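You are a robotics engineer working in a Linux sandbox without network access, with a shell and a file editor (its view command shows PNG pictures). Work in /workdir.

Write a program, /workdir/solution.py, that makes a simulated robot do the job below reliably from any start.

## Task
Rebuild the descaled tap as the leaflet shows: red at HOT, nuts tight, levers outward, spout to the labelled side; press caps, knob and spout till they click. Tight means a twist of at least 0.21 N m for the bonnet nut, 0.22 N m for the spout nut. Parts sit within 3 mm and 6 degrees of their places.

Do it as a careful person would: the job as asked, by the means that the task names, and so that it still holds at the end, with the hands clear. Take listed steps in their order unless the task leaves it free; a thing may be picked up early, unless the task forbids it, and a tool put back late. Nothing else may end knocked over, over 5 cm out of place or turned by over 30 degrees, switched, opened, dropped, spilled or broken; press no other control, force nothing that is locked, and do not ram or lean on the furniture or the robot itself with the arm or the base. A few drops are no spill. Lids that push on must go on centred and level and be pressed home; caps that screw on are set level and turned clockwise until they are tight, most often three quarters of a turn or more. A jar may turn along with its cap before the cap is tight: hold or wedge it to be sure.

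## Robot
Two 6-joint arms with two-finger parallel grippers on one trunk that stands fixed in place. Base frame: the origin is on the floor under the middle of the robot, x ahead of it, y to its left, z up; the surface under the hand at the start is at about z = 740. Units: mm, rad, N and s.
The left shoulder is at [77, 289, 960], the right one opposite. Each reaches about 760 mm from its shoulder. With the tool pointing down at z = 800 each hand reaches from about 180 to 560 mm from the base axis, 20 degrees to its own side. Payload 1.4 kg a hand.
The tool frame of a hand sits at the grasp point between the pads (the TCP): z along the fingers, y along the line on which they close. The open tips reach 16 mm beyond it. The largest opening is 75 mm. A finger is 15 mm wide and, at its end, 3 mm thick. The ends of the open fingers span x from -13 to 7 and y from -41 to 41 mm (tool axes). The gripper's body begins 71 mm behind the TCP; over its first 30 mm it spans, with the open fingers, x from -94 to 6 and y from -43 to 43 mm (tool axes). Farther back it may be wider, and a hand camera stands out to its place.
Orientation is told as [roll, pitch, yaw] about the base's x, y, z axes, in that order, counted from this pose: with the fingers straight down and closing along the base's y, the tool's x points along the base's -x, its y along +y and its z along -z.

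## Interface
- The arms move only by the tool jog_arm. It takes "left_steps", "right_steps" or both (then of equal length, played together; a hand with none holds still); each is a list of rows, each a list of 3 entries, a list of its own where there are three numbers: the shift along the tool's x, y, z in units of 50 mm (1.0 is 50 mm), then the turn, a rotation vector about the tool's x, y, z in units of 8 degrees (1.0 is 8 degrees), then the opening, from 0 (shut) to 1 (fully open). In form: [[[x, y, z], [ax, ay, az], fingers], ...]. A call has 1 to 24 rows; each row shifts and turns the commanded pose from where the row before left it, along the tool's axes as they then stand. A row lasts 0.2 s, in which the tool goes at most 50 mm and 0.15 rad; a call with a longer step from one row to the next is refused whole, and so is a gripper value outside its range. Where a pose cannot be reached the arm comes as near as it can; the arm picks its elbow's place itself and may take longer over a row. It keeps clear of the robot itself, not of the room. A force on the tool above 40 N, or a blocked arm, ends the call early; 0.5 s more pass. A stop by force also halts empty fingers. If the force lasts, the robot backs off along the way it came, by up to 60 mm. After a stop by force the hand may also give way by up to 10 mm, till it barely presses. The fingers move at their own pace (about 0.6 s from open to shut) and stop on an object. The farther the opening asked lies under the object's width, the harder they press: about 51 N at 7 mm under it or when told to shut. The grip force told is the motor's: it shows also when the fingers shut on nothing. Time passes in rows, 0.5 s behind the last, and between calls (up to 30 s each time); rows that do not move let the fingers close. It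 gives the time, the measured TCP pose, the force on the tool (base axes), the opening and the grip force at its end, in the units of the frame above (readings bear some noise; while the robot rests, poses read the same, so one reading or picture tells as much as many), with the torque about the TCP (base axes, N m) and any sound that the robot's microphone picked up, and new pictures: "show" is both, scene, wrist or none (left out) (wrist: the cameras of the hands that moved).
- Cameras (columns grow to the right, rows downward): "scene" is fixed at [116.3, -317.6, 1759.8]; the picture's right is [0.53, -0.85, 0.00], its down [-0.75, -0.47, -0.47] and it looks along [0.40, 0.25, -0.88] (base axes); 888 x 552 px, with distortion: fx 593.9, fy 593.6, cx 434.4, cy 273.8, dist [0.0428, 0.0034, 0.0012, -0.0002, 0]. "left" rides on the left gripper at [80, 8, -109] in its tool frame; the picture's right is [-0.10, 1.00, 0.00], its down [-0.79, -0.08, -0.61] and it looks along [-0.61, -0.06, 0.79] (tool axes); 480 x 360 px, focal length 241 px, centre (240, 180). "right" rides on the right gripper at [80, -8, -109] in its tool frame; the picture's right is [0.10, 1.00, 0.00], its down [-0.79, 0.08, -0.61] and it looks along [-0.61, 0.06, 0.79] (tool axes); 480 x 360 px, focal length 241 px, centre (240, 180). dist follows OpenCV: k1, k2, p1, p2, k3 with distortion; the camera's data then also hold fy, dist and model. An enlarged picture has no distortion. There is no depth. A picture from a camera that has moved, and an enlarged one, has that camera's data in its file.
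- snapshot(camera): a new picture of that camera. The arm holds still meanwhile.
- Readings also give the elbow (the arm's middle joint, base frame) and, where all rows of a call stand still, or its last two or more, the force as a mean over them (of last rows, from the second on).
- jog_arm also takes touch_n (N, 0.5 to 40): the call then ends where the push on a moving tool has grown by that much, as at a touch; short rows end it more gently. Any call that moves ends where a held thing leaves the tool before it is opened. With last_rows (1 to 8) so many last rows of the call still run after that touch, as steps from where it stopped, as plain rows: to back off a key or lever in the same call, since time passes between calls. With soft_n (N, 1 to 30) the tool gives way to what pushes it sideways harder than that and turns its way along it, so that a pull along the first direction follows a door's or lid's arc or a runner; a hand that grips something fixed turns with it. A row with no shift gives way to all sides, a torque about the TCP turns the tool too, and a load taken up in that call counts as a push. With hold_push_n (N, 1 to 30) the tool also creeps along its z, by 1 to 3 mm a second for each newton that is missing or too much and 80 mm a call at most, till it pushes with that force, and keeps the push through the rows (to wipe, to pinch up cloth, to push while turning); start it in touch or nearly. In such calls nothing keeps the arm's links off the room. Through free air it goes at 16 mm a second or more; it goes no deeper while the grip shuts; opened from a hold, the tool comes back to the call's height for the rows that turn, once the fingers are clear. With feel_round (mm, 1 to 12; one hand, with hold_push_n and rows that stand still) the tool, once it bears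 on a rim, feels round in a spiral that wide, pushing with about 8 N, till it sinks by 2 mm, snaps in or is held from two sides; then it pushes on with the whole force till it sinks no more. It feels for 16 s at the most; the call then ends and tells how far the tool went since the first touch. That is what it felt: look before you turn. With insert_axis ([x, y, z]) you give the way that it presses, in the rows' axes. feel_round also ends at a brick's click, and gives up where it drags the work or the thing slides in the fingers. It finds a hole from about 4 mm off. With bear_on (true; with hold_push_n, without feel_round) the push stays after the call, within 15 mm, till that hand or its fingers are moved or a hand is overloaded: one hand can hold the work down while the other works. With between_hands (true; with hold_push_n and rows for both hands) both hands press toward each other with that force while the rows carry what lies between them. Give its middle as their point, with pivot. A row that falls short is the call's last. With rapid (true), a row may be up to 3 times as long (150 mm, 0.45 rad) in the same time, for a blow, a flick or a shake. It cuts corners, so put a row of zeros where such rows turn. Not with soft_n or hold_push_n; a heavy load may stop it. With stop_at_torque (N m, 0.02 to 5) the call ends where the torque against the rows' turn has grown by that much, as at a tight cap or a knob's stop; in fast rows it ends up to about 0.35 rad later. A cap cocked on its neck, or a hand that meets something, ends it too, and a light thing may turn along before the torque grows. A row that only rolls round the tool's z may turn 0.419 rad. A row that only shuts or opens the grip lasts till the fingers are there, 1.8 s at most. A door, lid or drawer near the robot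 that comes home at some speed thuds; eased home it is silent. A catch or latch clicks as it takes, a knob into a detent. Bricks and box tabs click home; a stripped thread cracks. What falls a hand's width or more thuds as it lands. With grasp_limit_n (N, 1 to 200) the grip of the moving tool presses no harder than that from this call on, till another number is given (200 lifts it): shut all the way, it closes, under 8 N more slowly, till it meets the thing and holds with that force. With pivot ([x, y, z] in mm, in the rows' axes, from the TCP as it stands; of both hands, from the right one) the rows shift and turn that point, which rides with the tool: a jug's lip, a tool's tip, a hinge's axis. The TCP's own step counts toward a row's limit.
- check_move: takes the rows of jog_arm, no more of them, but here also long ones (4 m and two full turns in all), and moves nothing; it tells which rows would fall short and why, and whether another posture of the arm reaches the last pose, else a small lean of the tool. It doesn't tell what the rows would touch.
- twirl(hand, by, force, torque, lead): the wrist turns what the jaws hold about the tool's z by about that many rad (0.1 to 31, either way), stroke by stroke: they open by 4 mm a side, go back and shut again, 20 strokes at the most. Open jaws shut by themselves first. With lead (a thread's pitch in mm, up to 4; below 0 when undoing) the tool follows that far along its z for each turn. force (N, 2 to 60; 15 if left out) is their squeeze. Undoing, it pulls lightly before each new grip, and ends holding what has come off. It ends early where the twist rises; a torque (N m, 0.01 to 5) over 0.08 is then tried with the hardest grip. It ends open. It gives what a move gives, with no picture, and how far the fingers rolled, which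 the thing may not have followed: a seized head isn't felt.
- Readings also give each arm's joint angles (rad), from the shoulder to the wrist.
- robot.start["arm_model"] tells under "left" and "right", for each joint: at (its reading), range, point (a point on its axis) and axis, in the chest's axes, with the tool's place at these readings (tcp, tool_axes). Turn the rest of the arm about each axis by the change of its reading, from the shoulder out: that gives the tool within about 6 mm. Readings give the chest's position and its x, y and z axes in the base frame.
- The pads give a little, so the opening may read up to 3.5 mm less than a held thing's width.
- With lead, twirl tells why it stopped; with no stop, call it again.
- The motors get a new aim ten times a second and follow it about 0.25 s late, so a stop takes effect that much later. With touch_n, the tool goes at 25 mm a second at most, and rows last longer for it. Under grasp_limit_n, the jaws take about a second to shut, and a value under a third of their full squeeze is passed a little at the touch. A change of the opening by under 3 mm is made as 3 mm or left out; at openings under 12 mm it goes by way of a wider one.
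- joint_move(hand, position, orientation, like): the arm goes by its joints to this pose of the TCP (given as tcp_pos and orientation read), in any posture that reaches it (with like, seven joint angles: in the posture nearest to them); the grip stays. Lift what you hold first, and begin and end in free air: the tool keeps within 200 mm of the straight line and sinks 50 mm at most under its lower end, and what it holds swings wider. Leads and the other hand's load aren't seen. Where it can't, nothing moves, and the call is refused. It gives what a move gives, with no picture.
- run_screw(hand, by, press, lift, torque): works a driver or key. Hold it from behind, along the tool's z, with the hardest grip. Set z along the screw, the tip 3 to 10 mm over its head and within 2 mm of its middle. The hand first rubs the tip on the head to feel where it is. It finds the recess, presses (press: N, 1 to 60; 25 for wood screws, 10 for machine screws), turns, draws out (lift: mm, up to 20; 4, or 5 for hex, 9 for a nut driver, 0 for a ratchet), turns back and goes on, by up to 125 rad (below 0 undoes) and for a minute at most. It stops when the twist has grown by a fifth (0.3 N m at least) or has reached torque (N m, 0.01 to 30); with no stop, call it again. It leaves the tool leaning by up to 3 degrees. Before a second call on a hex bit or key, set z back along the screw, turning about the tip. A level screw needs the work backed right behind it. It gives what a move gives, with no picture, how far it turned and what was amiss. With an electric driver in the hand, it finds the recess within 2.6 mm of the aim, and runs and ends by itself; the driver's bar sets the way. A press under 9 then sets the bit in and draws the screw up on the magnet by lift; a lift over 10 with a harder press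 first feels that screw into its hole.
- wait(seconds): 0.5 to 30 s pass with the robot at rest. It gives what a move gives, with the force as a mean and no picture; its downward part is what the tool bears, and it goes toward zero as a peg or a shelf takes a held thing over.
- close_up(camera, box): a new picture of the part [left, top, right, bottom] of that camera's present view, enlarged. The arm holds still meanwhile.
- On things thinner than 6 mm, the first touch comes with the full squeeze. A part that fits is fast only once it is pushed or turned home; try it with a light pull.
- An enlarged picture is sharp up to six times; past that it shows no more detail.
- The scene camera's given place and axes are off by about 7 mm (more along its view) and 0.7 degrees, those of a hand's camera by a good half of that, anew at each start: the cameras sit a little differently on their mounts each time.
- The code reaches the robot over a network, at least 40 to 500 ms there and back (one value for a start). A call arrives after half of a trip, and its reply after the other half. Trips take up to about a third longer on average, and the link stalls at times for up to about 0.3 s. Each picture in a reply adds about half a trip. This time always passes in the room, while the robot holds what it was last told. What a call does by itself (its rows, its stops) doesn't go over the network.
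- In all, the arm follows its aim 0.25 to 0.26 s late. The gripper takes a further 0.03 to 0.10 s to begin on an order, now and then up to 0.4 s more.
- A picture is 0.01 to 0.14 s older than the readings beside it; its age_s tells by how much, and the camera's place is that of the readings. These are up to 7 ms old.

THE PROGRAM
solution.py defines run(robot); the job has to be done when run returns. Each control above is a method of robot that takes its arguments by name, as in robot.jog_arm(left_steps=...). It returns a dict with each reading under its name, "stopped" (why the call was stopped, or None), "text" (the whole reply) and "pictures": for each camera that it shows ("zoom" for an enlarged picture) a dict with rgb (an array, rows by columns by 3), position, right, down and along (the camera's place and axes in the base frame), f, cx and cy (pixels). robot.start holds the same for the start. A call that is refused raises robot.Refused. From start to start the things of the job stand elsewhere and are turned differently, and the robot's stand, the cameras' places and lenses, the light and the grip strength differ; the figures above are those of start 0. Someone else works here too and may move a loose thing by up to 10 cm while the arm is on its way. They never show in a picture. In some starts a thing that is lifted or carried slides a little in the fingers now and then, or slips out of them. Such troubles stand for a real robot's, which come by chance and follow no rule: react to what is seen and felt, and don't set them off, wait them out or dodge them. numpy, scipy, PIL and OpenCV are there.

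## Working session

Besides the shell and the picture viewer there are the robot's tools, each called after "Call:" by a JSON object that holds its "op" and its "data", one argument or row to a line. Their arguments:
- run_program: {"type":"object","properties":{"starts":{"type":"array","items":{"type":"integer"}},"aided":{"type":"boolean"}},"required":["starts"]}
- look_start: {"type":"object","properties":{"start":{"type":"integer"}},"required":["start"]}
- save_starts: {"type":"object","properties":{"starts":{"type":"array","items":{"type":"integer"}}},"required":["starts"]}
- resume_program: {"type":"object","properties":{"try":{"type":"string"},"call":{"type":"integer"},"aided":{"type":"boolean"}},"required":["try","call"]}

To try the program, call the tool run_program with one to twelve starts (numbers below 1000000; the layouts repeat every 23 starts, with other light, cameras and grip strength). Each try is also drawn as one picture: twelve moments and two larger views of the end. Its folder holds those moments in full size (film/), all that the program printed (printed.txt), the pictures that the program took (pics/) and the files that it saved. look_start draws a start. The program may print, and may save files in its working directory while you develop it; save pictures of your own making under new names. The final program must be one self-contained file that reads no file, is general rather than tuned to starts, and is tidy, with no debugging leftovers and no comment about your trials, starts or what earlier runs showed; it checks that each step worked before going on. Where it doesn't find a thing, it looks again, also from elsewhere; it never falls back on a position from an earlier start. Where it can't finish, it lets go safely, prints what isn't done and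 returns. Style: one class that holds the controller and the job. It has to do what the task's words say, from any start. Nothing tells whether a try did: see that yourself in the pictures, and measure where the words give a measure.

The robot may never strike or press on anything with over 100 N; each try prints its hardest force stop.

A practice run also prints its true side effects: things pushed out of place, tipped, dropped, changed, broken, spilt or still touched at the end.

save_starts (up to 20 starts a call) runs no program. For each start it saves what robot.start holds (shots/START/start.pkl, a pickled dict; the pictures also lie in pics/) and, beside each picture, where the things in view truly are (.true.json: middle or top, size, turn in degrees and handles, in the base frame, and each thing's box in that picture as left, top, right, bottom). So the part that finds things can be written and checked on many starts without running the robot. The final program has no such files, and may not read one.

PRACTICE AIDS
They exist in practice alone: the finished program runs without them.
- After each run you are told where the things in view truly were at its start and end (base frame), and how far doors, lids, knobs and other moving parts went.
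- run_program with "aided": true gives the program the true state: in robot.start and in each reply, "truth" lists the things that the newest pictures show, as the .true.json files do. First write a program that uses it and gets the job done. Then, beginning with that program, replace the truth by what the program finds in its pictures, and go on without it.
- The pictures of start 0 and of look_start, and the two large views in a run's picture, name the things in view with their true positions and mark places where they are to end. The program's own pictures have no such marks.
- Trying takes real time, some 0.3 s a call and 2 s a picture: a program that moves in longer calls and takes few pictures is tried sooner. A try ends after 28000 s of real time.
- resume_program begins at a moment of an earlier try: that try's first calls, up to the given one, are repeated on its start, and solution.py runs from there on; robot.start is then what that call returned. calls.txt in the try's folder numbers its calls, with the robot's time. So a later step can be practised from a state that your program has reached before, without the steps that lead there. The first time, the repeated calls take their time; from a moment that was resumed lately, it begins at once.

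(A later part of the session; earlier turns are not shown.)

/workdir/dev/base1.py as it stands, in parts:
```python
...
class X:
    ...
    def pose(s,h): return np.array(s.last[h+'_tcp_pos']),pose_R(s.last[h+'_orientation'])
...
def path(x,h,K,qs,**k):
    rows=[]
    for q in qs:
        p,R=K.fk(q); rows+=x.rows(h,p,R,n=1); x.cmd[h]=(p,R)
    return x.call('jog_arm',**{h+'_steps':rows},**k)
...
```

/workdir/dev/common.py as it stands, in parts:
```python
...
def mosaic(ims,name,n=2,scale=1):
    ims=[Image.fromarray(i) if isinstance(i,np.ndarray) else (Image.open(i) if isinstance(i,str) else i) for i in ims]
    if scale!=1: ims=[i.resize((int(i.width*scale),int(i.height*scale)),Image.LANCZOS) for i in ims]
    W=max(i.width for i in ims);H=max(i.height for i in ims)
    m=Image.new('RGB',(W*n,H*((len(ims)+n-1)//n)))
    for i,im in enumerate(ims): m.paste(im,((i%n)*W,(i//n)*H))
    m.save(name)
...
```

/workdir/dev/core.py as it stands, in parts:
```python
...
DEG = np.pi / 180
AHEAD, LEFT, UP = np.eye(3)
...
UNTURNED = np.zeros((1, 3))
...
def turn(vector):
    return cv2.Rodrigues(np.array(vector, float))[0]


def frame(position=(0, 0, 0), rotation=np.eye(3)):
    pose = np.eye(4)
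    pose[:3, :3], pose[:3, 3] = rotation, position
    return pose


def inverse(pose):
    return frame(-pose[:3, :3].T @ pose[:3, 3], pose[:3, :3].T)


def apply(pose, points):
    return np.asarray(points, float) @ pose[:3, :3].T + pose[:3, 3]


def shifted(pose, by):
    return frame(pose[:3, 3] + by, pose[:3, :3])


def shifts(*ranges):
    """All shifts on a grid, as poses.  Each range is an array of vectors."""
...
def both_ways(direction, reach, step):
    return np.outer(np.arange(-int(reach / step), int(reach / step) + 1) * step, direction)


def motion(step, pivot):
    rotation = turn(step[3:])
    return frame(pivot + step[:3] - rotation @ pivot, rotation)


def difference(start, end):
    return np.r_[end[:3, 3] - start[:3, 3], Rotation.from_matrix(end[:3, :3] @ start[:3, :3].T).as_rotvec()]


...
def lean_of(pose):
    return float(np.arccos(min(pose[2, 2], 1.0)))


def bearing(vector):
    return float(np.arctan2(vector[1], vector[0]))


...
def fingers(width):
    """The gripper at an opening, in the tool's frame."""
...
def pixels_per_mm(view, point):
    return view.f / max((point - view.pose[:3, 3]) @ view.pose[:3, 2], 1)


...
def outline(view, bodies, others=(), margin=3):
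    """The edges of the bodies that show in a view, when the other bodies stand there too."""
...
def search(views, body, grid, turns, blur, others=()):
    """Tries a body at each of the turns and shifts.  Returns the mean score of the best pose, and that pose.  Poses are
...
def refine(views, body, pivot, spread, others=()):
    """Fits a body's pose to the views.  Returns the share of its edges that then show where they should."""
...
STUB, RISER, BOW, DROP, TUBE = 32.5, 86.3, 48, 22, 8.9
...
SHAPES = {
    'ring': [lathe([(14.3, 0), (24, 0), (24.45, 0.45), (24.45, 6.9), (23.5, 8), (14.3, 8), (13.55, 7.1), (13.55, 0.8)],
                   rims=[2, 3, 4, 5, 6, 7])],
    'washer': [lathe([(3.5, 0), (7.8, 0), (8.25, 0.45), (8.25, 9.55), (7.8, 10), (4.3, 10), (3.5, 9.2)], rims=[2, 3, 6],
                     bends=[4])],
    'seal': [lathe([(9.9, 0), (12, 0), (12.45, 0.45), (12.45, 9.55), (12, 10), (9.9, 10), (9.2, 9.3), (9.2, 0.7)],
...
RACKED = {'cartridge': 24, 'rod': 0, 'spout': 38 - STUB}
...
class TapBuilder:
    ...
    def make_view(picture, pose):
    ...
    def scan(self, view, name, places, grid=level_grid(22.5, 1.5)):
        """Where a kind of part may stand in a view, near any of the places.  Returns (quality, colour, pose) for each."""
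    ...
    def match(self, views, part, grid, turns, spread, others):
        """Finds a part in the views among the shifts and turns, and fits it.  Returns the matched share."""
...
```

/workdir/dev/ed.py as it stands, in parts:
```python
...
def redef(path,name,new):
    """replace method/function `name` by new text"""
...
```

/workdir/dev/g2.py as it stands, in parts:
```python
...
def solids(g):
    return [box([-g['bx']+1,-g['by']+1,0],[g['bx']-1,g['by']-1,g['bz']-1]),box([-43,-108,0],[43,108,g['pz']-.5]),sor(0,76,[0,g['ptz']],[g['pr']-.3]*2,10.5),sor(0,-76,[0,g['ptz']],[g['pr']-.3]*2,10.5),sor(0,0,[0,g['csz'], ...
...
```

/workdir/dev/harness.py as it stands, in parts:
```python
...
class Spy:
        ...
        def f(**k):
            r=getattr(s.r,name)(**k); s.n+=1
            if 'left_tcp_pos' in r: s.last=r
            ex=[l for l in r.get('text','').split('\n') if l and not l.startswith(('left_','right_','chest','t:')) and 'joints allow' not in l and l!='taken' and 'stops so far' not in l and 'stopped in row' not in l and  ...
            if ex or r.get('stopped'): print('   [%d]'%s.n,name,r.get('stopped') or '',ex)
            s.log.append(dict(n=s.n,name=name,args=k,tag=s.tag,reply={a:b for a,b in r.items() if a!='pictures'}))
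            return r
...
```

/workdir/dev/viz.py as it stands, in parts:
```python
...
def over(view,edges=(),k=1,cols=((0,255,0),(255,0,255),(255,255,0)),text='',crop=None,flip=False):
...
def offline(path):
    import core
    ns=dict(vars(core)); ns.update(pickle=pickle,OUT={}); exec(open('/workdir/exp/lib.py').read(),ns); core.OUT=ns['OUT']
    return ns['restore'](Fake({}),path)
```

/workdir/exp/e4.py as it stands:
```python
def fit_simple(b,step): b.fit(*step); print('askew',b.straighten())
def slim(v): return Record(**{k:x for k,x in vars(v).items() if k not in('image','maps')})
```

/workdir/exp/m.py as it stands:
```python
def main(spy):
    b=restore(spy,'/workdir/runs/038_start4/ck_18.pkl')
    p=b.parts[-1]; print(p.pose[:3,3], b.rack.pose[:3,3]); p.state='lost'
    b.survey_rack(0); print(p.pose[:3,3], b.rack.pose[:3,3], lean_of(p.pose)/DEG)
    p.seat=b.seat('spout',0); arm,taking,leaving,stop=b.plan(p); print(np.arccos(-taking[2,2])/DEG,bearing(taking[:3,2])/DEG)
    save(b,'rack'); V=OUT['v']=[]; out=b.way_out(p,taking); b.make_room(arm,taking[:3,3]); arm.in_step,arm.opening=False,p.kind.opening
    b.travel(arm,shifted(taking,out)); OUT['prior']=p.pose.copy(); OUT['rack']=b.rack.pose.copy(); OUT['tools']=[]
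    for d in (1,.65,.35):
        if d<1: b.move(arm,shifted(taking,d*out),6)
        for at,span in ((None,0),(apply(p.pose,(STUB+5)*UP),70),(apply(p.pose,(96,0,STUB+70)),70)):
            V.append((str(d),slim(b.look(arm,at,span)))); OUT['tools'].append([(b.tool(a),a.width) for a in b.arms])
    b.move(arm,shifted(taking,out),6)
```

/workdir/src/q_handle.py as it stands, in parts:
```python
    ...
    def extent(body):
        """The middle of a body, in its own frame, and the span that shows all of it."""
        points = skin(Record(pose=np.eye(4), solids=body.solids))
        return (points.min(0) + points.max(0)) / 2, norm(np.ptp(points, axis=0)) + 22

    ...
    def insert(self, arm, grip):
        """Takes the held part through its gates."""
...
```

Call:
{"op": "resume_program", "data": {
  "try": "038_start4",
  "call": 1760
}}

```text
start 4: the program ran to its end; ended at 3200 s after 21 calls; force stops 0; side effects: none; picture: runs/041_start4/film.png
truly, at the start (base frame, mm): trim ring middle [406.0, -224.0, 744.0], turned -99.0 degrees; trim ring middle [378.0, -322.0, 744.0], turned -89.0 degrees; trim ring middle [421.0, -468.0, 744.0], turned -68.0 degrees; seat washer middle [407.0, 106.0, 745.0], turned -110.0 degrees; red cartridge middle [585.0, 220.0, 791.0], turned -90.0 degrees; valve bell middle [456.0, -318.0, 761.0], turned -94.0 degrees; tap lever middle [654.0, -234.0, 746.0], turned -107.0 degrees; seat washer middle [395.0, 159.0, 745.0], turned -57.0 degrees; blue cartridge middle [585.0, 275.0, 791.0], turned -90.0 degrees; valve bell middle [466.0, -394.0, 761.0], turned -99.0 degrees; tap lever middle [647.0, -447.0, 746.0], turned -127.0 degrees; spout seal middle [421.0, 46.0, 745.0], turned -59.0 degrees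; lift rod middle [585.0, 165.0, 785.0], turned -90.0 degrees; bonnet nut middle [490.0, 169.0, 747.0], turned -106.0 degrees; red index cap middle [553.0, -404.0, 746.0], turned -92.0 degrees; bonnet nut middle [437.0, 271.0, 747.0], turned -120.0 degrees
truly, at the end (base frame, mm): trim ring middle [519.0, -101.0, 794.0], turned -101.0 degrees; trim ring middle [519.0, -24.0, 794.0], turned -54.0 degrees; trim ring middle [520.0, -176.0, 794.0], turned -29.0 degrees; valve bell middle [519.0, -24.0, 819.0], turned -58.0 degrees; tap lever middle [521.0, -202.0, 846.0], turned -88.0 degrees; valve bell middle [519.0, -176.0, 819.0], turned -70.0 degrees; tap lever middle [520.0, 2.0, 846.0], turned 90.0 degrees; lift rod middle [553.0, -101.0, 835.0], turned -89.0 degrees; red index cap middle [520.0, -24.0, 860.0], turned -49.0 degrees; blue index cap middle [520.0, -176.0, 860.0], turned -48.0 degrees; spout nut middle [520.0, -100.0, 818.0], turned -36.0 degrees; swan neck spout middle [535.0, 110.0, 832.0], turned -90.0 degrees; rod knob middle [553.0, -101.0, 882.0], turned -68.0 degrees
[573.42 110.87 752.13] [573.38 190.48 738.68]
[573.42 110.87 752.13] [576.21 192.72 741.21] 2.3205556383189387
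71.0 -61.48556245455149
== checkpoint rack call 1766 t 3170.8
calls 1781 sim t 3199.6 real 33 cpu 10
```

```bash
cd /workdir && cat > dev/t3.py <<'E'
from viz import *
L=pickle.load(open('runs/041_start4/log.pkl','rb')); O=L['out']; N=O['notes']; V=O['v']
b=offline('runs/041_start4/ck_rack.pkl'); import core; b.robot.n=0
def full(v):
    w=TapBuilder.make_view(dict(rgb=v.rgb,f=v.f,cx=v.centre[0]+.5,cy=v.centre[1]+.5),v.pose.copy()); w.grain=v.grain; return w
sp=b.parts[-1]; ims=[]
sp.pose=frame(apply(b.rack.pose,[0,-80,38-STUB]),turn([0,0,np.pi])@turn([0,.035,0]))
for n in N[:3]:
    v=full(n['view']); occ=[Record(pose=t,solids=fingers(w)) for t,w in n['arms']]; ims.append(over(v,[outline(v,[sp],occ+[b.rack]),outline(v,[b.rack],occ+[sp])],k=1,flip=True))
for (t,v),tools in zip(V,O['tools']):
    v=full(v); occ=[Record(pose=t,solids=fingers(w)) for t,w in tools]; ims.append(over(v,[outline(v,[sp],occ+[b.rack]),outline(v,[b.rack],occ+[sp])],k=1,flip=True))
mosaic(ims,'m1.png',3)
E
python3 dev/t3.py
```

```text
(no output)
```

View /workdir/m1.png

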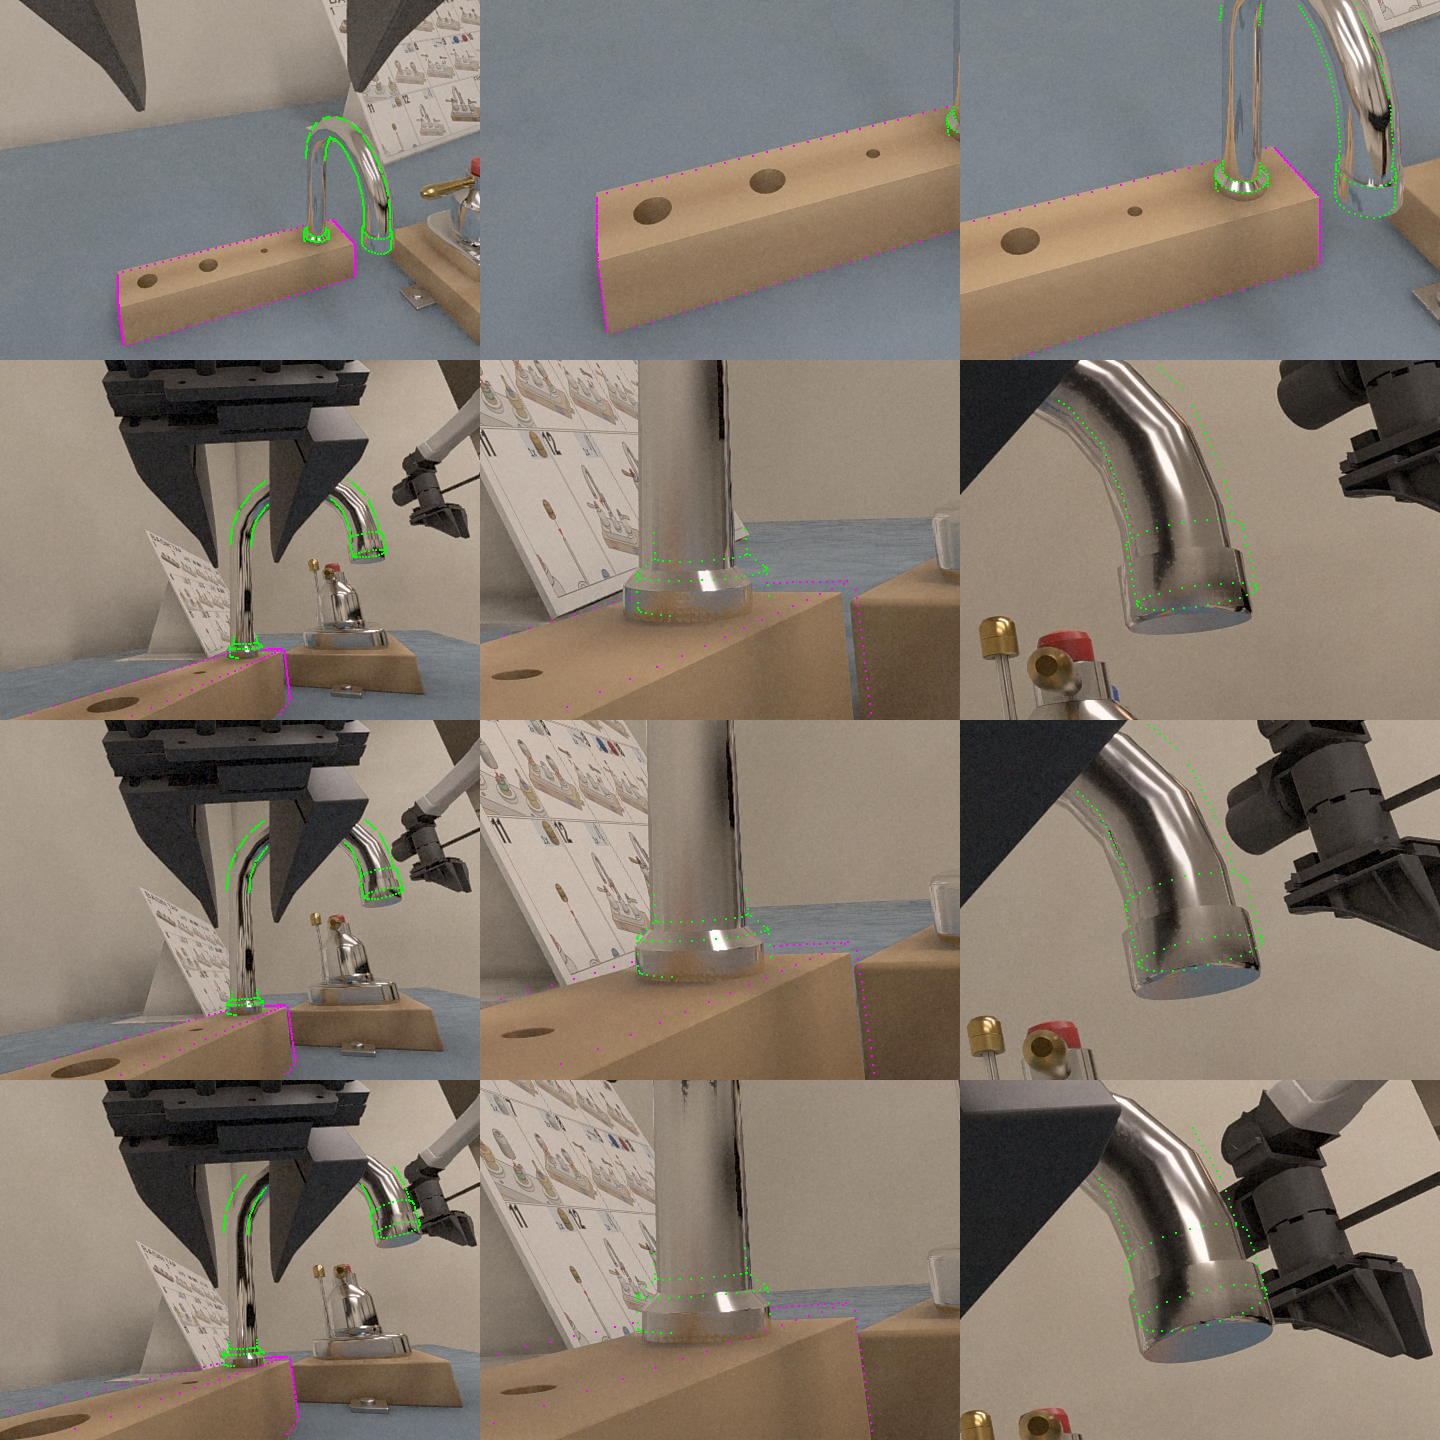

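```bash
cd /workdir && ls runs | tr '\n' ' '; ls runs/016_start4 runs/015_start* | head -40; python3 - <<'E'
import pickle,glob
for r in sorted(glob.glob('/workdir/runs/01[3-6]_start*')):
    try:
        L=pickle.load(open(r+'/log.pkl','rb')); print(r,list(L['out']),len(L['log']),len(glob.glob(r+'/pics/*.png')))
    except Exception as e: print(r,e)
E
```

```text
002_start4 003_start4 004_start4 005_start4 006_start4 007_start2 007_start4 007_start7 008_start4 009_start4 010_start4 011_start4 012_start4 013_start0 013_start10 013_start2 013_start3 013_start7 013_start8 014_start4 015_start2 015_start4 015_start8 016_start2 016_start4 017_start4 018_start4 019_start4 020_start4 021_start4 022_start4 023_start4 024_start4 025_start4 026_start4 027_start4 028_start4 029_start4 030_start4 031_start4 032_start4 033_start4 034_start4 035_start4 036_start4 037_start4 038_start4 039_start4 040_start4 041_start4 runs/015_start2:
calls.txt
film
film.png
log.pkl
pics
printed.txt
solution.py

runs/015_start4:
calls.txt
film
film.png
log.pkl
pics
printed.txt
solution.py

runs/015_start8:
calls.txt
film
film.png
log.pkl
pics
printed.txt
solution.py

runs/016_start4:
calls.txt
ck_cal.pkl
film
film.png
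log.pkl
pics
printed.txt
solution.py
/workdir/runs/013_start0 ['notes', 'scene', 'tiles', 'side', 'rack'] 78 38
/workdir/runs/013_start10 ['notes', 'scene', 'tiles', 'side', 'rack'] 77 38
/workdir/runs/013_start2 ['notes', 'scene', 'tiles', 'side', 'rack'] 77 38
/workdir/runs/013_start3 ['notes', 'scene', 'tiles', 'side', 'rack'] 77 38
/workdir/runs/013_start7 ['notes'] 3 3
/workdir/runs/013_start8 ['notes', 'scene', 'tiles', 'side', 'rack'] 75 38
/workdir/runs/014_start4 ['notes'] 204 76
/workdir/runs/015_start2 ['notes', 'v', 'tap'] 49 31
/workdir/runs/015_start4 ['notes', 'v', 'tap'] 50 31
/workdir/runs/015_start8 ['notes', 'v', 'tap'] 48 31
/workdir/runs/016_start2 ['notes', 'pulses'] 241 96
/workdir/runs/016_start4 ['notes', 'pulses'] 186 74
```

```bash
cd /workdir && cat > dev/t4.py <<'E'
from viz import *
import core
def full(v):
    w=TapBuilder.make_view(dict(rgb=v.rgb,f=v.f,cx=v.centre[0]+.5,cy=v.centre[1]+.5),v.pose.copy()); w.grain=v.grain; return w
sets=[]
for r in ('041_start4','016_start2','016_start4','014_start4'):
    N=pickle.load(open('runs/%s/log.pkl'%r,'rb'))['out']['notes']
    print(r,[(n['k'],n['tag'],n['name'],round(n['share'],2)) for n in N[:6]])
for r in ('013_start0','013_start2'):
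    O=pickle.load(open('runs/%s/log.pkl'%r,'rb'))['out']; print(type(O['rack']),len(O['rack']), [type(x) for x in O['rack']][:4])
E
python3 dev/t4.py
```

```text
041_start4 [(0, 'match', 'rack', 0.96), (1, 'match', 'rack', 0.96), (2, 'match', 'rack', 0.96)]
016_start2 [(0, 'match', 'tap', 0.95), (1, 'match', 'tap', 0.95), (2, 'match', 'tap', 0.95), (3, 'match', 'ring', 0.92), (4, 'match', 'ring', 0.96), (5, 'match', 'ring', 0.96)]
016_start4 [(0, 'match', 'tap', 0.93), (1, 'match', 'tap', 0.93), (2, 'match', 'tap', 0.93), (3, 'match', 'ring', 0.9), (4, 'match', 'ring', 0.94), (5, 'match', 'ring', 0.97)]
014_start4 [(0, 'match', 'ring', 0.92), (1, 'match', 'ring', 0.93), (2, 'match', 'ring', 0.97), (3, 'register', 'tap', 0.89), (4, 'register', 'tap', 0.95), (5, 'match', 'ring', 0.89)]Traceback (most recent call last):
  File "/workdir/dev/t4.py", line 10, in <module>
    O=pickle.load(open('runs/%s/log.pkl'%r,'rb'))['out']; print(type(O['rack']),len(O['rack']), [type(x) for x in O['rack']][:4])
                                                                                ~~~^^^^^^^^^^^
TypeError: object of type 'types.SimpleNamespace' has no len()
```

```bash
cd /workdir && cat > dev/t4.py <<'E'
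from viz import *
import core
def full(v):
    w=TapBuilder.make_view(dict(rgb=v.rgb,f=v.f,cx=v.centre[0]+.5,cy=v.centre[1]+.5),v.pose.copy()); w.grain=v.grain; return w
ims=[]
for r,ck in (('041_start4','rack'),('016_start2','cal'),('016_start4','cal')):
    N=pickle.load(open('runs/%s/log.pkl'%r,'rb'))['out']['notes']; b=offline('runs/%s/ck_%s.pkl'%(r,ck)); b.robot.n=0
    b.grippers=lambda:[Record(pose=t,solids=fingers(w)) for t,w in N[0]['arms']]
    views=[full(n['view']) for n in N[:3]]
    grid = shifts(both_ways(b.rack.pose[:3, 0], 4.5, 1.5), both_ways(b.rack.pose[:3, 1], 15, 1.5))
    for v in views:
        t=time.time(); f=b.scan(v,'spout',apply(b.rack.pose, both_ways(LEFT, 90, 30) + RACKED['spout'] * UP),grid)
        print(r,[(round(q,2),apply(inverse(b.rack.pose),p[:3,3]).round(1).tolist(),round(bearing(p[:3,0])/DEG)) for q,_,p in f],round(time.time()-t,1))
        f.sort(key=lambda x:-x[0]); ims.append(over(v,[outline(v,[Record(pose=f[0][2],solids=SHAPES['spout'])],[b.rack])] if f else [],flip=True))
mosaic(ims,'m1.png',3)
E
python3 dev/t4.py
```

```text
041_start4 [(np.float64(1.02), [11.1, -83.0, -1.3], -174), (np.float64(0.99), [5.6, -78.3, 1.4], -175), (np.float64(0.58), [2.0, 24.7, 6.9], -101), (np.float64(0.36), [-9.7, 88.3, 5.2], 175)] 2.6
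041_start4 [] 1.2
041_start4 [] 1.7
016_start2 [(np.float64(0.48), [-3.5, 86.0, 4.8], 1), (np.float64(0.64), [-5.6, 31.9, 6.9], -126), (np.float64(0.86), [2.3, -78.4, 5.8], -174), (np.float64(1.21), [-5.8, -72.5, 5.3], -177)] 2.7
016_start2 [] 1.7
016_start2 [] 1.7
016_start4 [(np.float64(0.54), [-2.7, 85.8, 4.4], 2), (np.float64(0.67), [-3.5, 31.8, 6.1], -87), (np.float64(1.16), [5.7, -82.6, -0.5], -176), (np.float64(1.01), [-1.0, -76.0, 4.6], -174)] 2.7
016_start4 [] 1.1
016_start4 [] 1.8
```

View /workdir/m1.png

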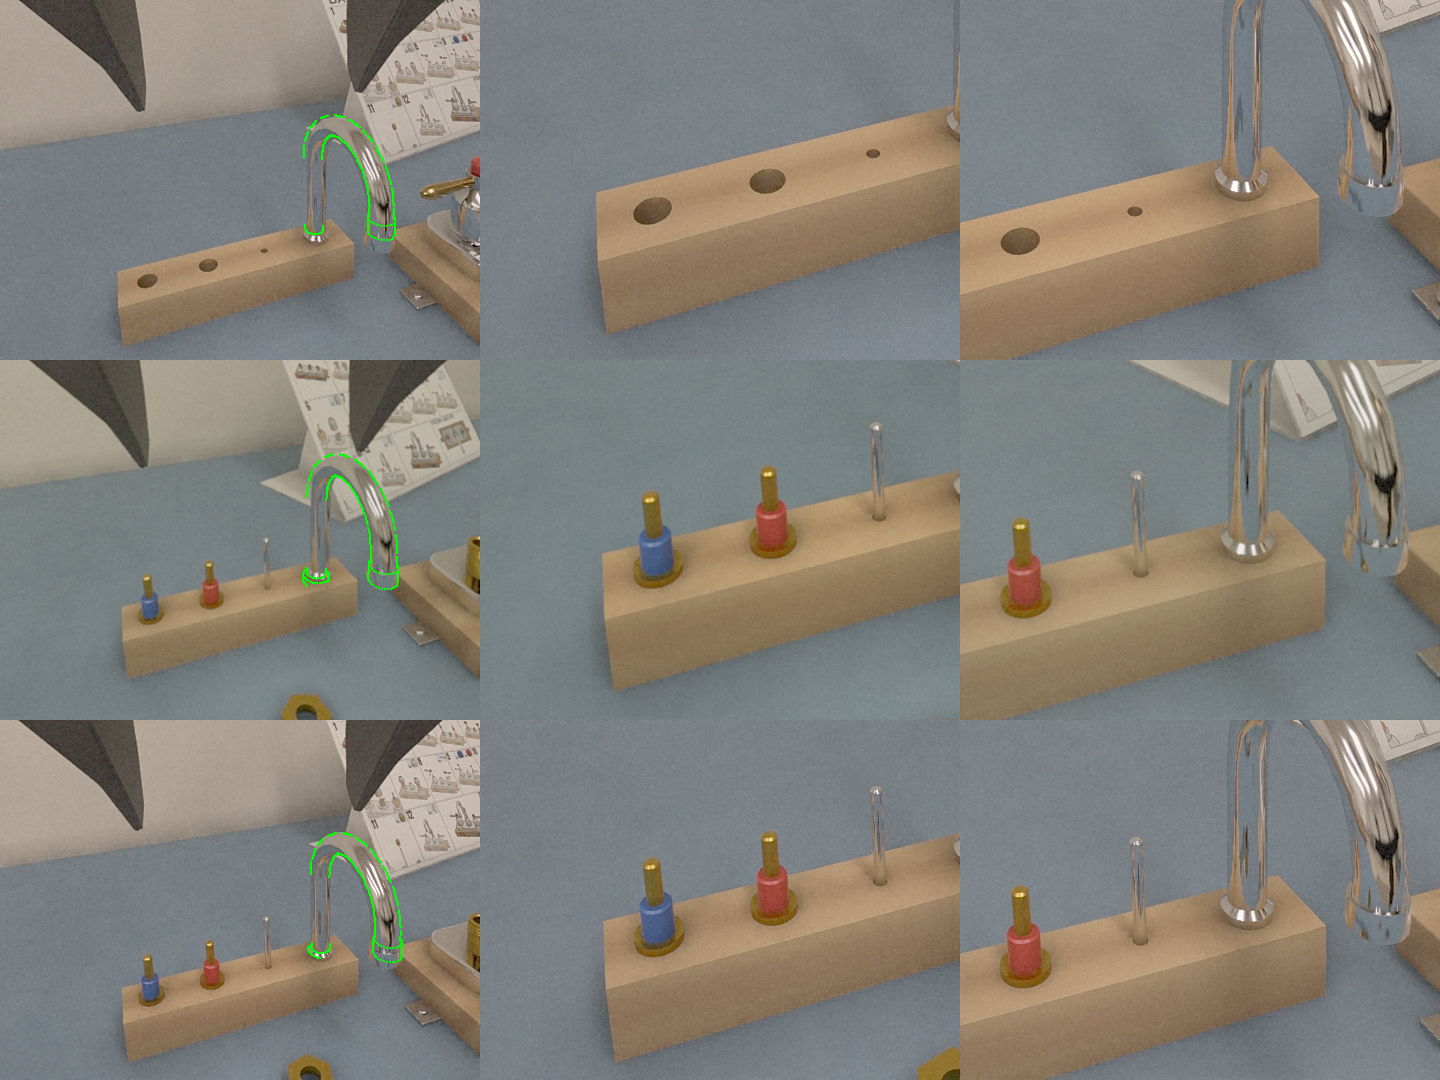

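```bash
cd /workdir && cat > dev/t4.py <<'E'
from viz import *
import core
def full(v):
    w=TapBuilder.make_view(dict(rgb=v.rgb,f=v.f,cx=v.centre[0]+.5,cy=v.centre[1]+.5),v.pose.copy()); w.grain=v.grain; return w
ims=[]; rng=np.random.default_rng(0)
for r,ck in (('041_start4','rack'),('016_start2','cal'),('016_start4','cal')):
    N=pickle.load(open('runs/%s/log.pkl'%r,'rb'))['out']['notes']; b=offline('runs/%s/ck_%s.pkl'%(r,ck)); b.robot.n=0
    occ=[Record(pose=t,solids=fingers(w)) for t,w in N[0]['arms']]+[Record(pose=shifted(b.rack.pose,-5*UP),solids=b.rack.solids)]
    views=[full(n['view']) for n in N[:3]]; sp=b.parts[-1]; t=time.time()
    along = shifts(both_ways(b.rack.pose[:3, 0], 1.5, 1.5), both_ways(b.rack.pose[:3, 1], 95, 1))
    sp.pose=b.rack.pose@frame(RACKED['spout']*UP,turn([0,2*DEG,0]))
    sc,sp.pose=search(views[:1],sp,along,both_ways(UP,np.pi,3*DEG),1.5,occ)
    print(r,round(sc,2),apply(inverse(b.rack.pose),sp.pose[:3,3]),bearing(sp.pose[:3,0])/DEG,round(time.time()-t,1))
    s=b.match(views[2:],sp,shifts(*(both_ways(a,l,.8) for a,l in zip(np.eye(3),(4,4,2)))),both_ways(UP,4*DEG,2*DEG),[5,5,.8,.02,.02,.1],occ)
    print('   ',round(s,2),apply(inverse(b.rack.pose),sp.pose[:3,3]),bearing(sp.pose[:3,0])/DEG,lean_of(sp.pose)/DEG)
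    ims.append(over(views[2],[outline(views[2],[sp],occ)],flip=True))
O=pickle.load(open('runs/041_start4/log.pkl','rb'))['out']; b=offline('runs/041_start4/ck_rack.pkl'); b.robot.n=0; sp=b.parts[-1]
p0=frame(apply(b.rack.pose,[0,-80,38-STUB]),turn([0,0,np.pi])@turn([0,.035,0]))
for i in (0,3,6):
    views=[full(O['v'][i+j][1]) for j in (1,2)]; occ=[Record(pose=t,solids=fingers(w)) for t,w in O['tools'][i]]+[Record(pose=shifted(b.rack.pose,-5*UP),solids=b.rack.solids)]
    for k in range(4):
        sp.pose=motion(np.r_[rng.normal(0,4,2),rng.normal(0,1),0,0,rng.normal(0,.05)],p0[:3,3])@p0; reach=16; t=time.time()
        s=b.match(views,sp,shifts(*(both_ways(a,l,1) for a,l in zip(np.eye(3),(reach,reach,reach/2)))),both_ways(UP,16*DEG,2*DEG),[5,5,.2*reach,.02,.02,.1],occ)
        print(i,round(s,2),difference(p0,sp.pose)*[1,1,1,57,57,57],round(time.time()-t,1))
    ims+=[over(v,[outline(v,[sp],occ)],flip=True) for v in views]
mosaic(ims,'m1.png',3)
E
python3 dev/t4.py
```

```text
041_start4 0.48 [ -0.  -89.    5.5] 177.28975463516156 1.7
    0.79 [  1.57 -84.76   4.31] -179.20605729599123 2.5310258890224255
016_start2 0.49 [  0.  -78.    5.5] -176.75586794951653 1.7
    0.84 [  2.87 -81.33   3.51] -178.1387444115031 2.417361510004357
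016_start4 0.48 [  1.5 -81.    5.5] -177.31529820072288 1.7
    0.85 [  2.37 -80.88   3.79] -178.29707118048046 2.0315761816965563
0 0.78 [ 2.12  3.27 -5.09  0.39 -0.04  0.57] 2.7
0 0.8 [ 2.13  3.34 -5.1   0.58 -0.05  0.33] 2.7
0 0.77 [ 1.64  4.06 -5.12  0.9   0.21  1.56] 2.5
0 0.72 [ 0.83  6.95 -4.61  1.26  0.31  4.82] 2.4
3 0.8 [ 1.81  2.11 -5.36  0.9  -0.16  0.79] 2.2
3 0.75 [ 1.77  0.07 -5.4   0.46 -0.12  0.21] 2.1
3 0.73 [ 1.58  8.78 -4.75  1.01 -0.31  5.12] 2.0
3 0.76 [ 2.03 -1.9  -5.32  0.55 -0.22 -1.19] 2.1
6 0.73 [-0.44 13.87 -5.83  0.84 -0.16  8.35] 2.0
6 0.75 [-0.27 11.53 -5.7   1.39 -0.12  6.7 ] 2.0
6 0.7 [-0.6  16.03 -5.72  0.98 -0.23  9.38] 2.0
6 0.77 [ 0.77  4.81 -6.11  0.76 -0.2   2.74] 1.8
```

View /workdir/m1.png

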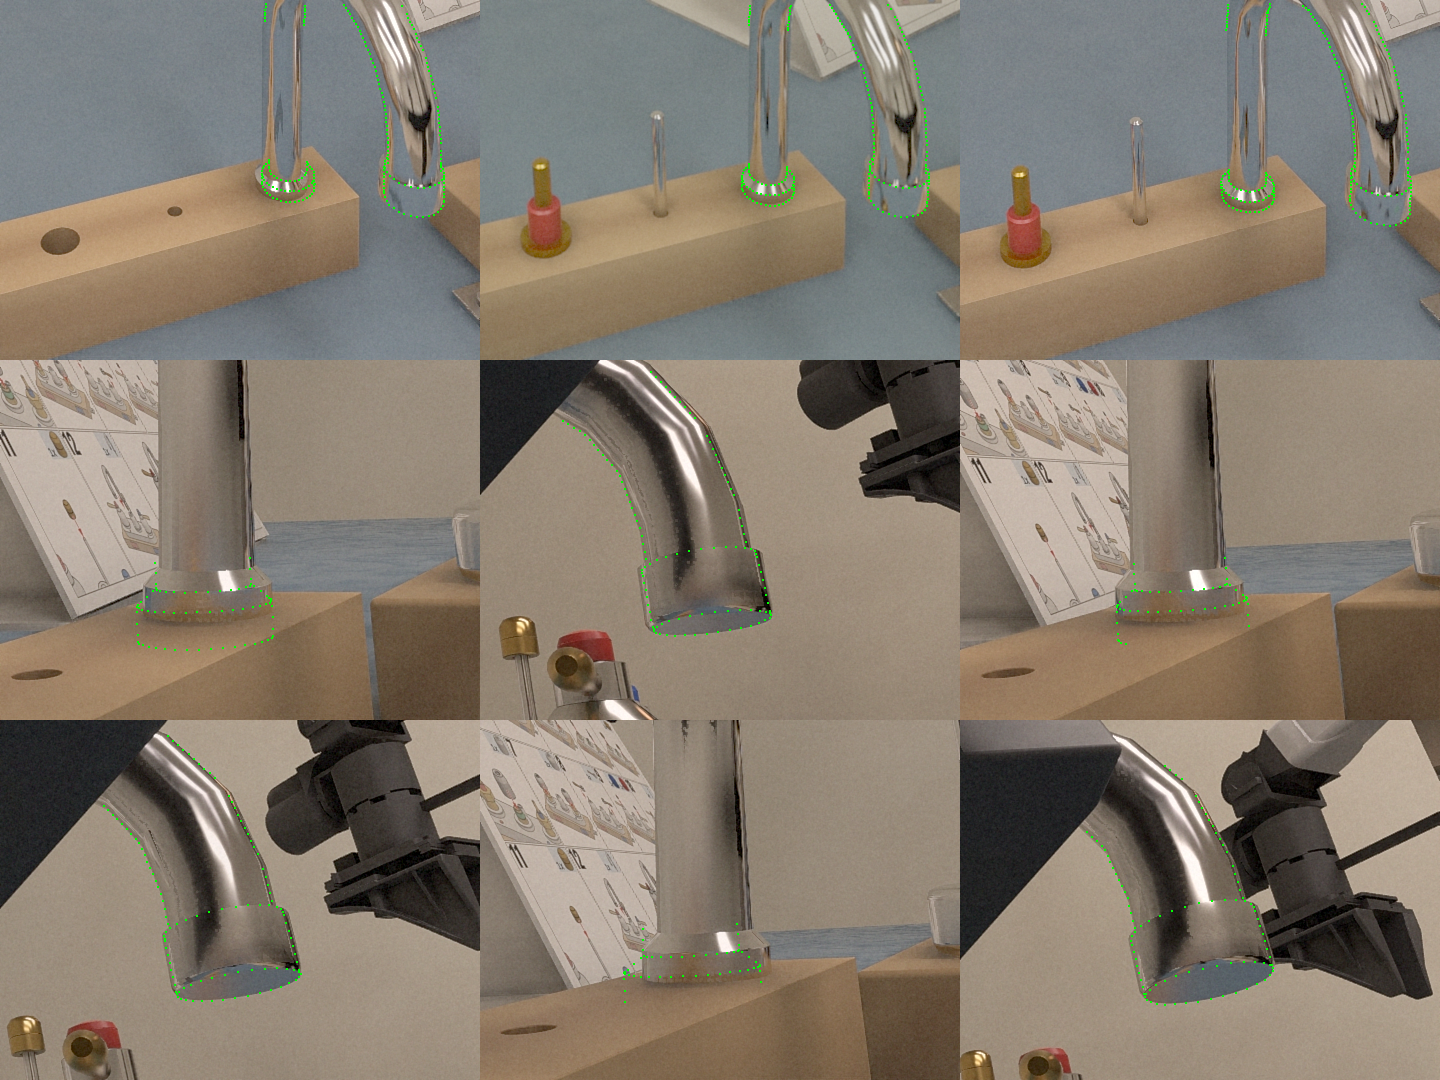

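```bash
cd /workdir && python3 - <<'E'
import sys; sys.path.insert(0,'/workdir/dev')
from ed import *
redef('src/q_handle.py','match','''
    def match(self, views, part, grid, turns, spread, others):
        """Finds a part in the views among the shifts and turns, and fits it.  Returns the matched share.  The spout is
        placed by its foot alone, and then swung to where its bow shows."""
        swivels = part.name == 'spout'
        body = Record(pose=part.pose, solids=part.solids[:1] if swivels else part.solids)
        middle = self.extent(body)[0]
        blur = max(1.5, 0.4 * pixels_per_mm(views[0], apply(body.pose, middle)))
        body.pose = search(views, body, grid, UNTURNED if swivels else turns, blur, others)[1]
        share = refine(views, body, middle, spread, others)
        part.pose = body.pose
        for turns, blur in ((turns, 2 * blur), (both_ways(UP, 3 * DEG, 0.5 * DEG), blur)) * swivels:
            bow = Record(pose=part.pose, solids=part.solids[2:])
            swung = search(views, bow, shifts(both_ways(UP, 7, 0.7), both_ways(part.pose[:3, 0], 2, 1)), turns, blur, others)[1]
            part.pose = frame(part.pose[:3, 3], swung[:3, :3])
        self.note('match', views, [part], others, share)  # DEV
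        return share
''')
E
dev/mk.sh exp/lib.py exp/e4.py exp/m.py; python3 dev/t4.py
```

```text
041_start4 0.48 [ -0.  -89.    5.5] 177.28975463516156 1.6
    0.75 [  2.93 -85.4    4.62] 179.9178788300029 2.4736214005158867
016_start2 0.49 [  0.  -78.    5.5] -176.75586794951653 1.8
    0.92 [  1.59 -80.52   4.61] -178.85714979012465 2.5564043549456756
016_start4 0.48 [  1.5 -81.    5.5] -177.31529820072288 1.9
    0.95 [  2.6  -80.89   3.8 ] -179.60426795951088 2.2120477629406943
0 0.86 [ 6.46 -4.59 -2.38  0.05 -0.85 -2.17] 0.5
0 0.81 [ 6.81 -5.53 -2.4  -0.45 -1.07  0.63] 0.4
0 0.78 [ 5.29 -2.68 -2.17  0.13 -0.66 -1.65] 0.3
0 0.82 [ 5.91 -3.39 -2.29  0.34 -0.86 -1.16] 0.3
3 0.7 [ 5.07 -6.64 -2.36 -0.43 -0.99 -1.04] 0.5
3 0.77 [ 4.65 -6.38 -2.3  -0.38 -0.59 -2.41] 0.3
3 0.85 [ 4.09 -4.8  -2.19 -0.01 -0.88  0.23] 0.3
3 0.78 [ 4.71 -6.59 -2.31 -0.22 -0.42 -3.32] 0.3
6 0.76 [  3.85  -7.98  -3.48  -0.     0.24 -10.89] 0.5
6 0.79 [ 1.55 -2.74 -2.99  0.13 -0.62  2.48] 0.3
6 0.8 [ 2.1  -4.34 -2.96 -0.42 -0.53  0.85] 0.4
6 0.76 [ 3.5  -6.72 -3.26 -0.41 -0.17 -5.35] 0.4
```

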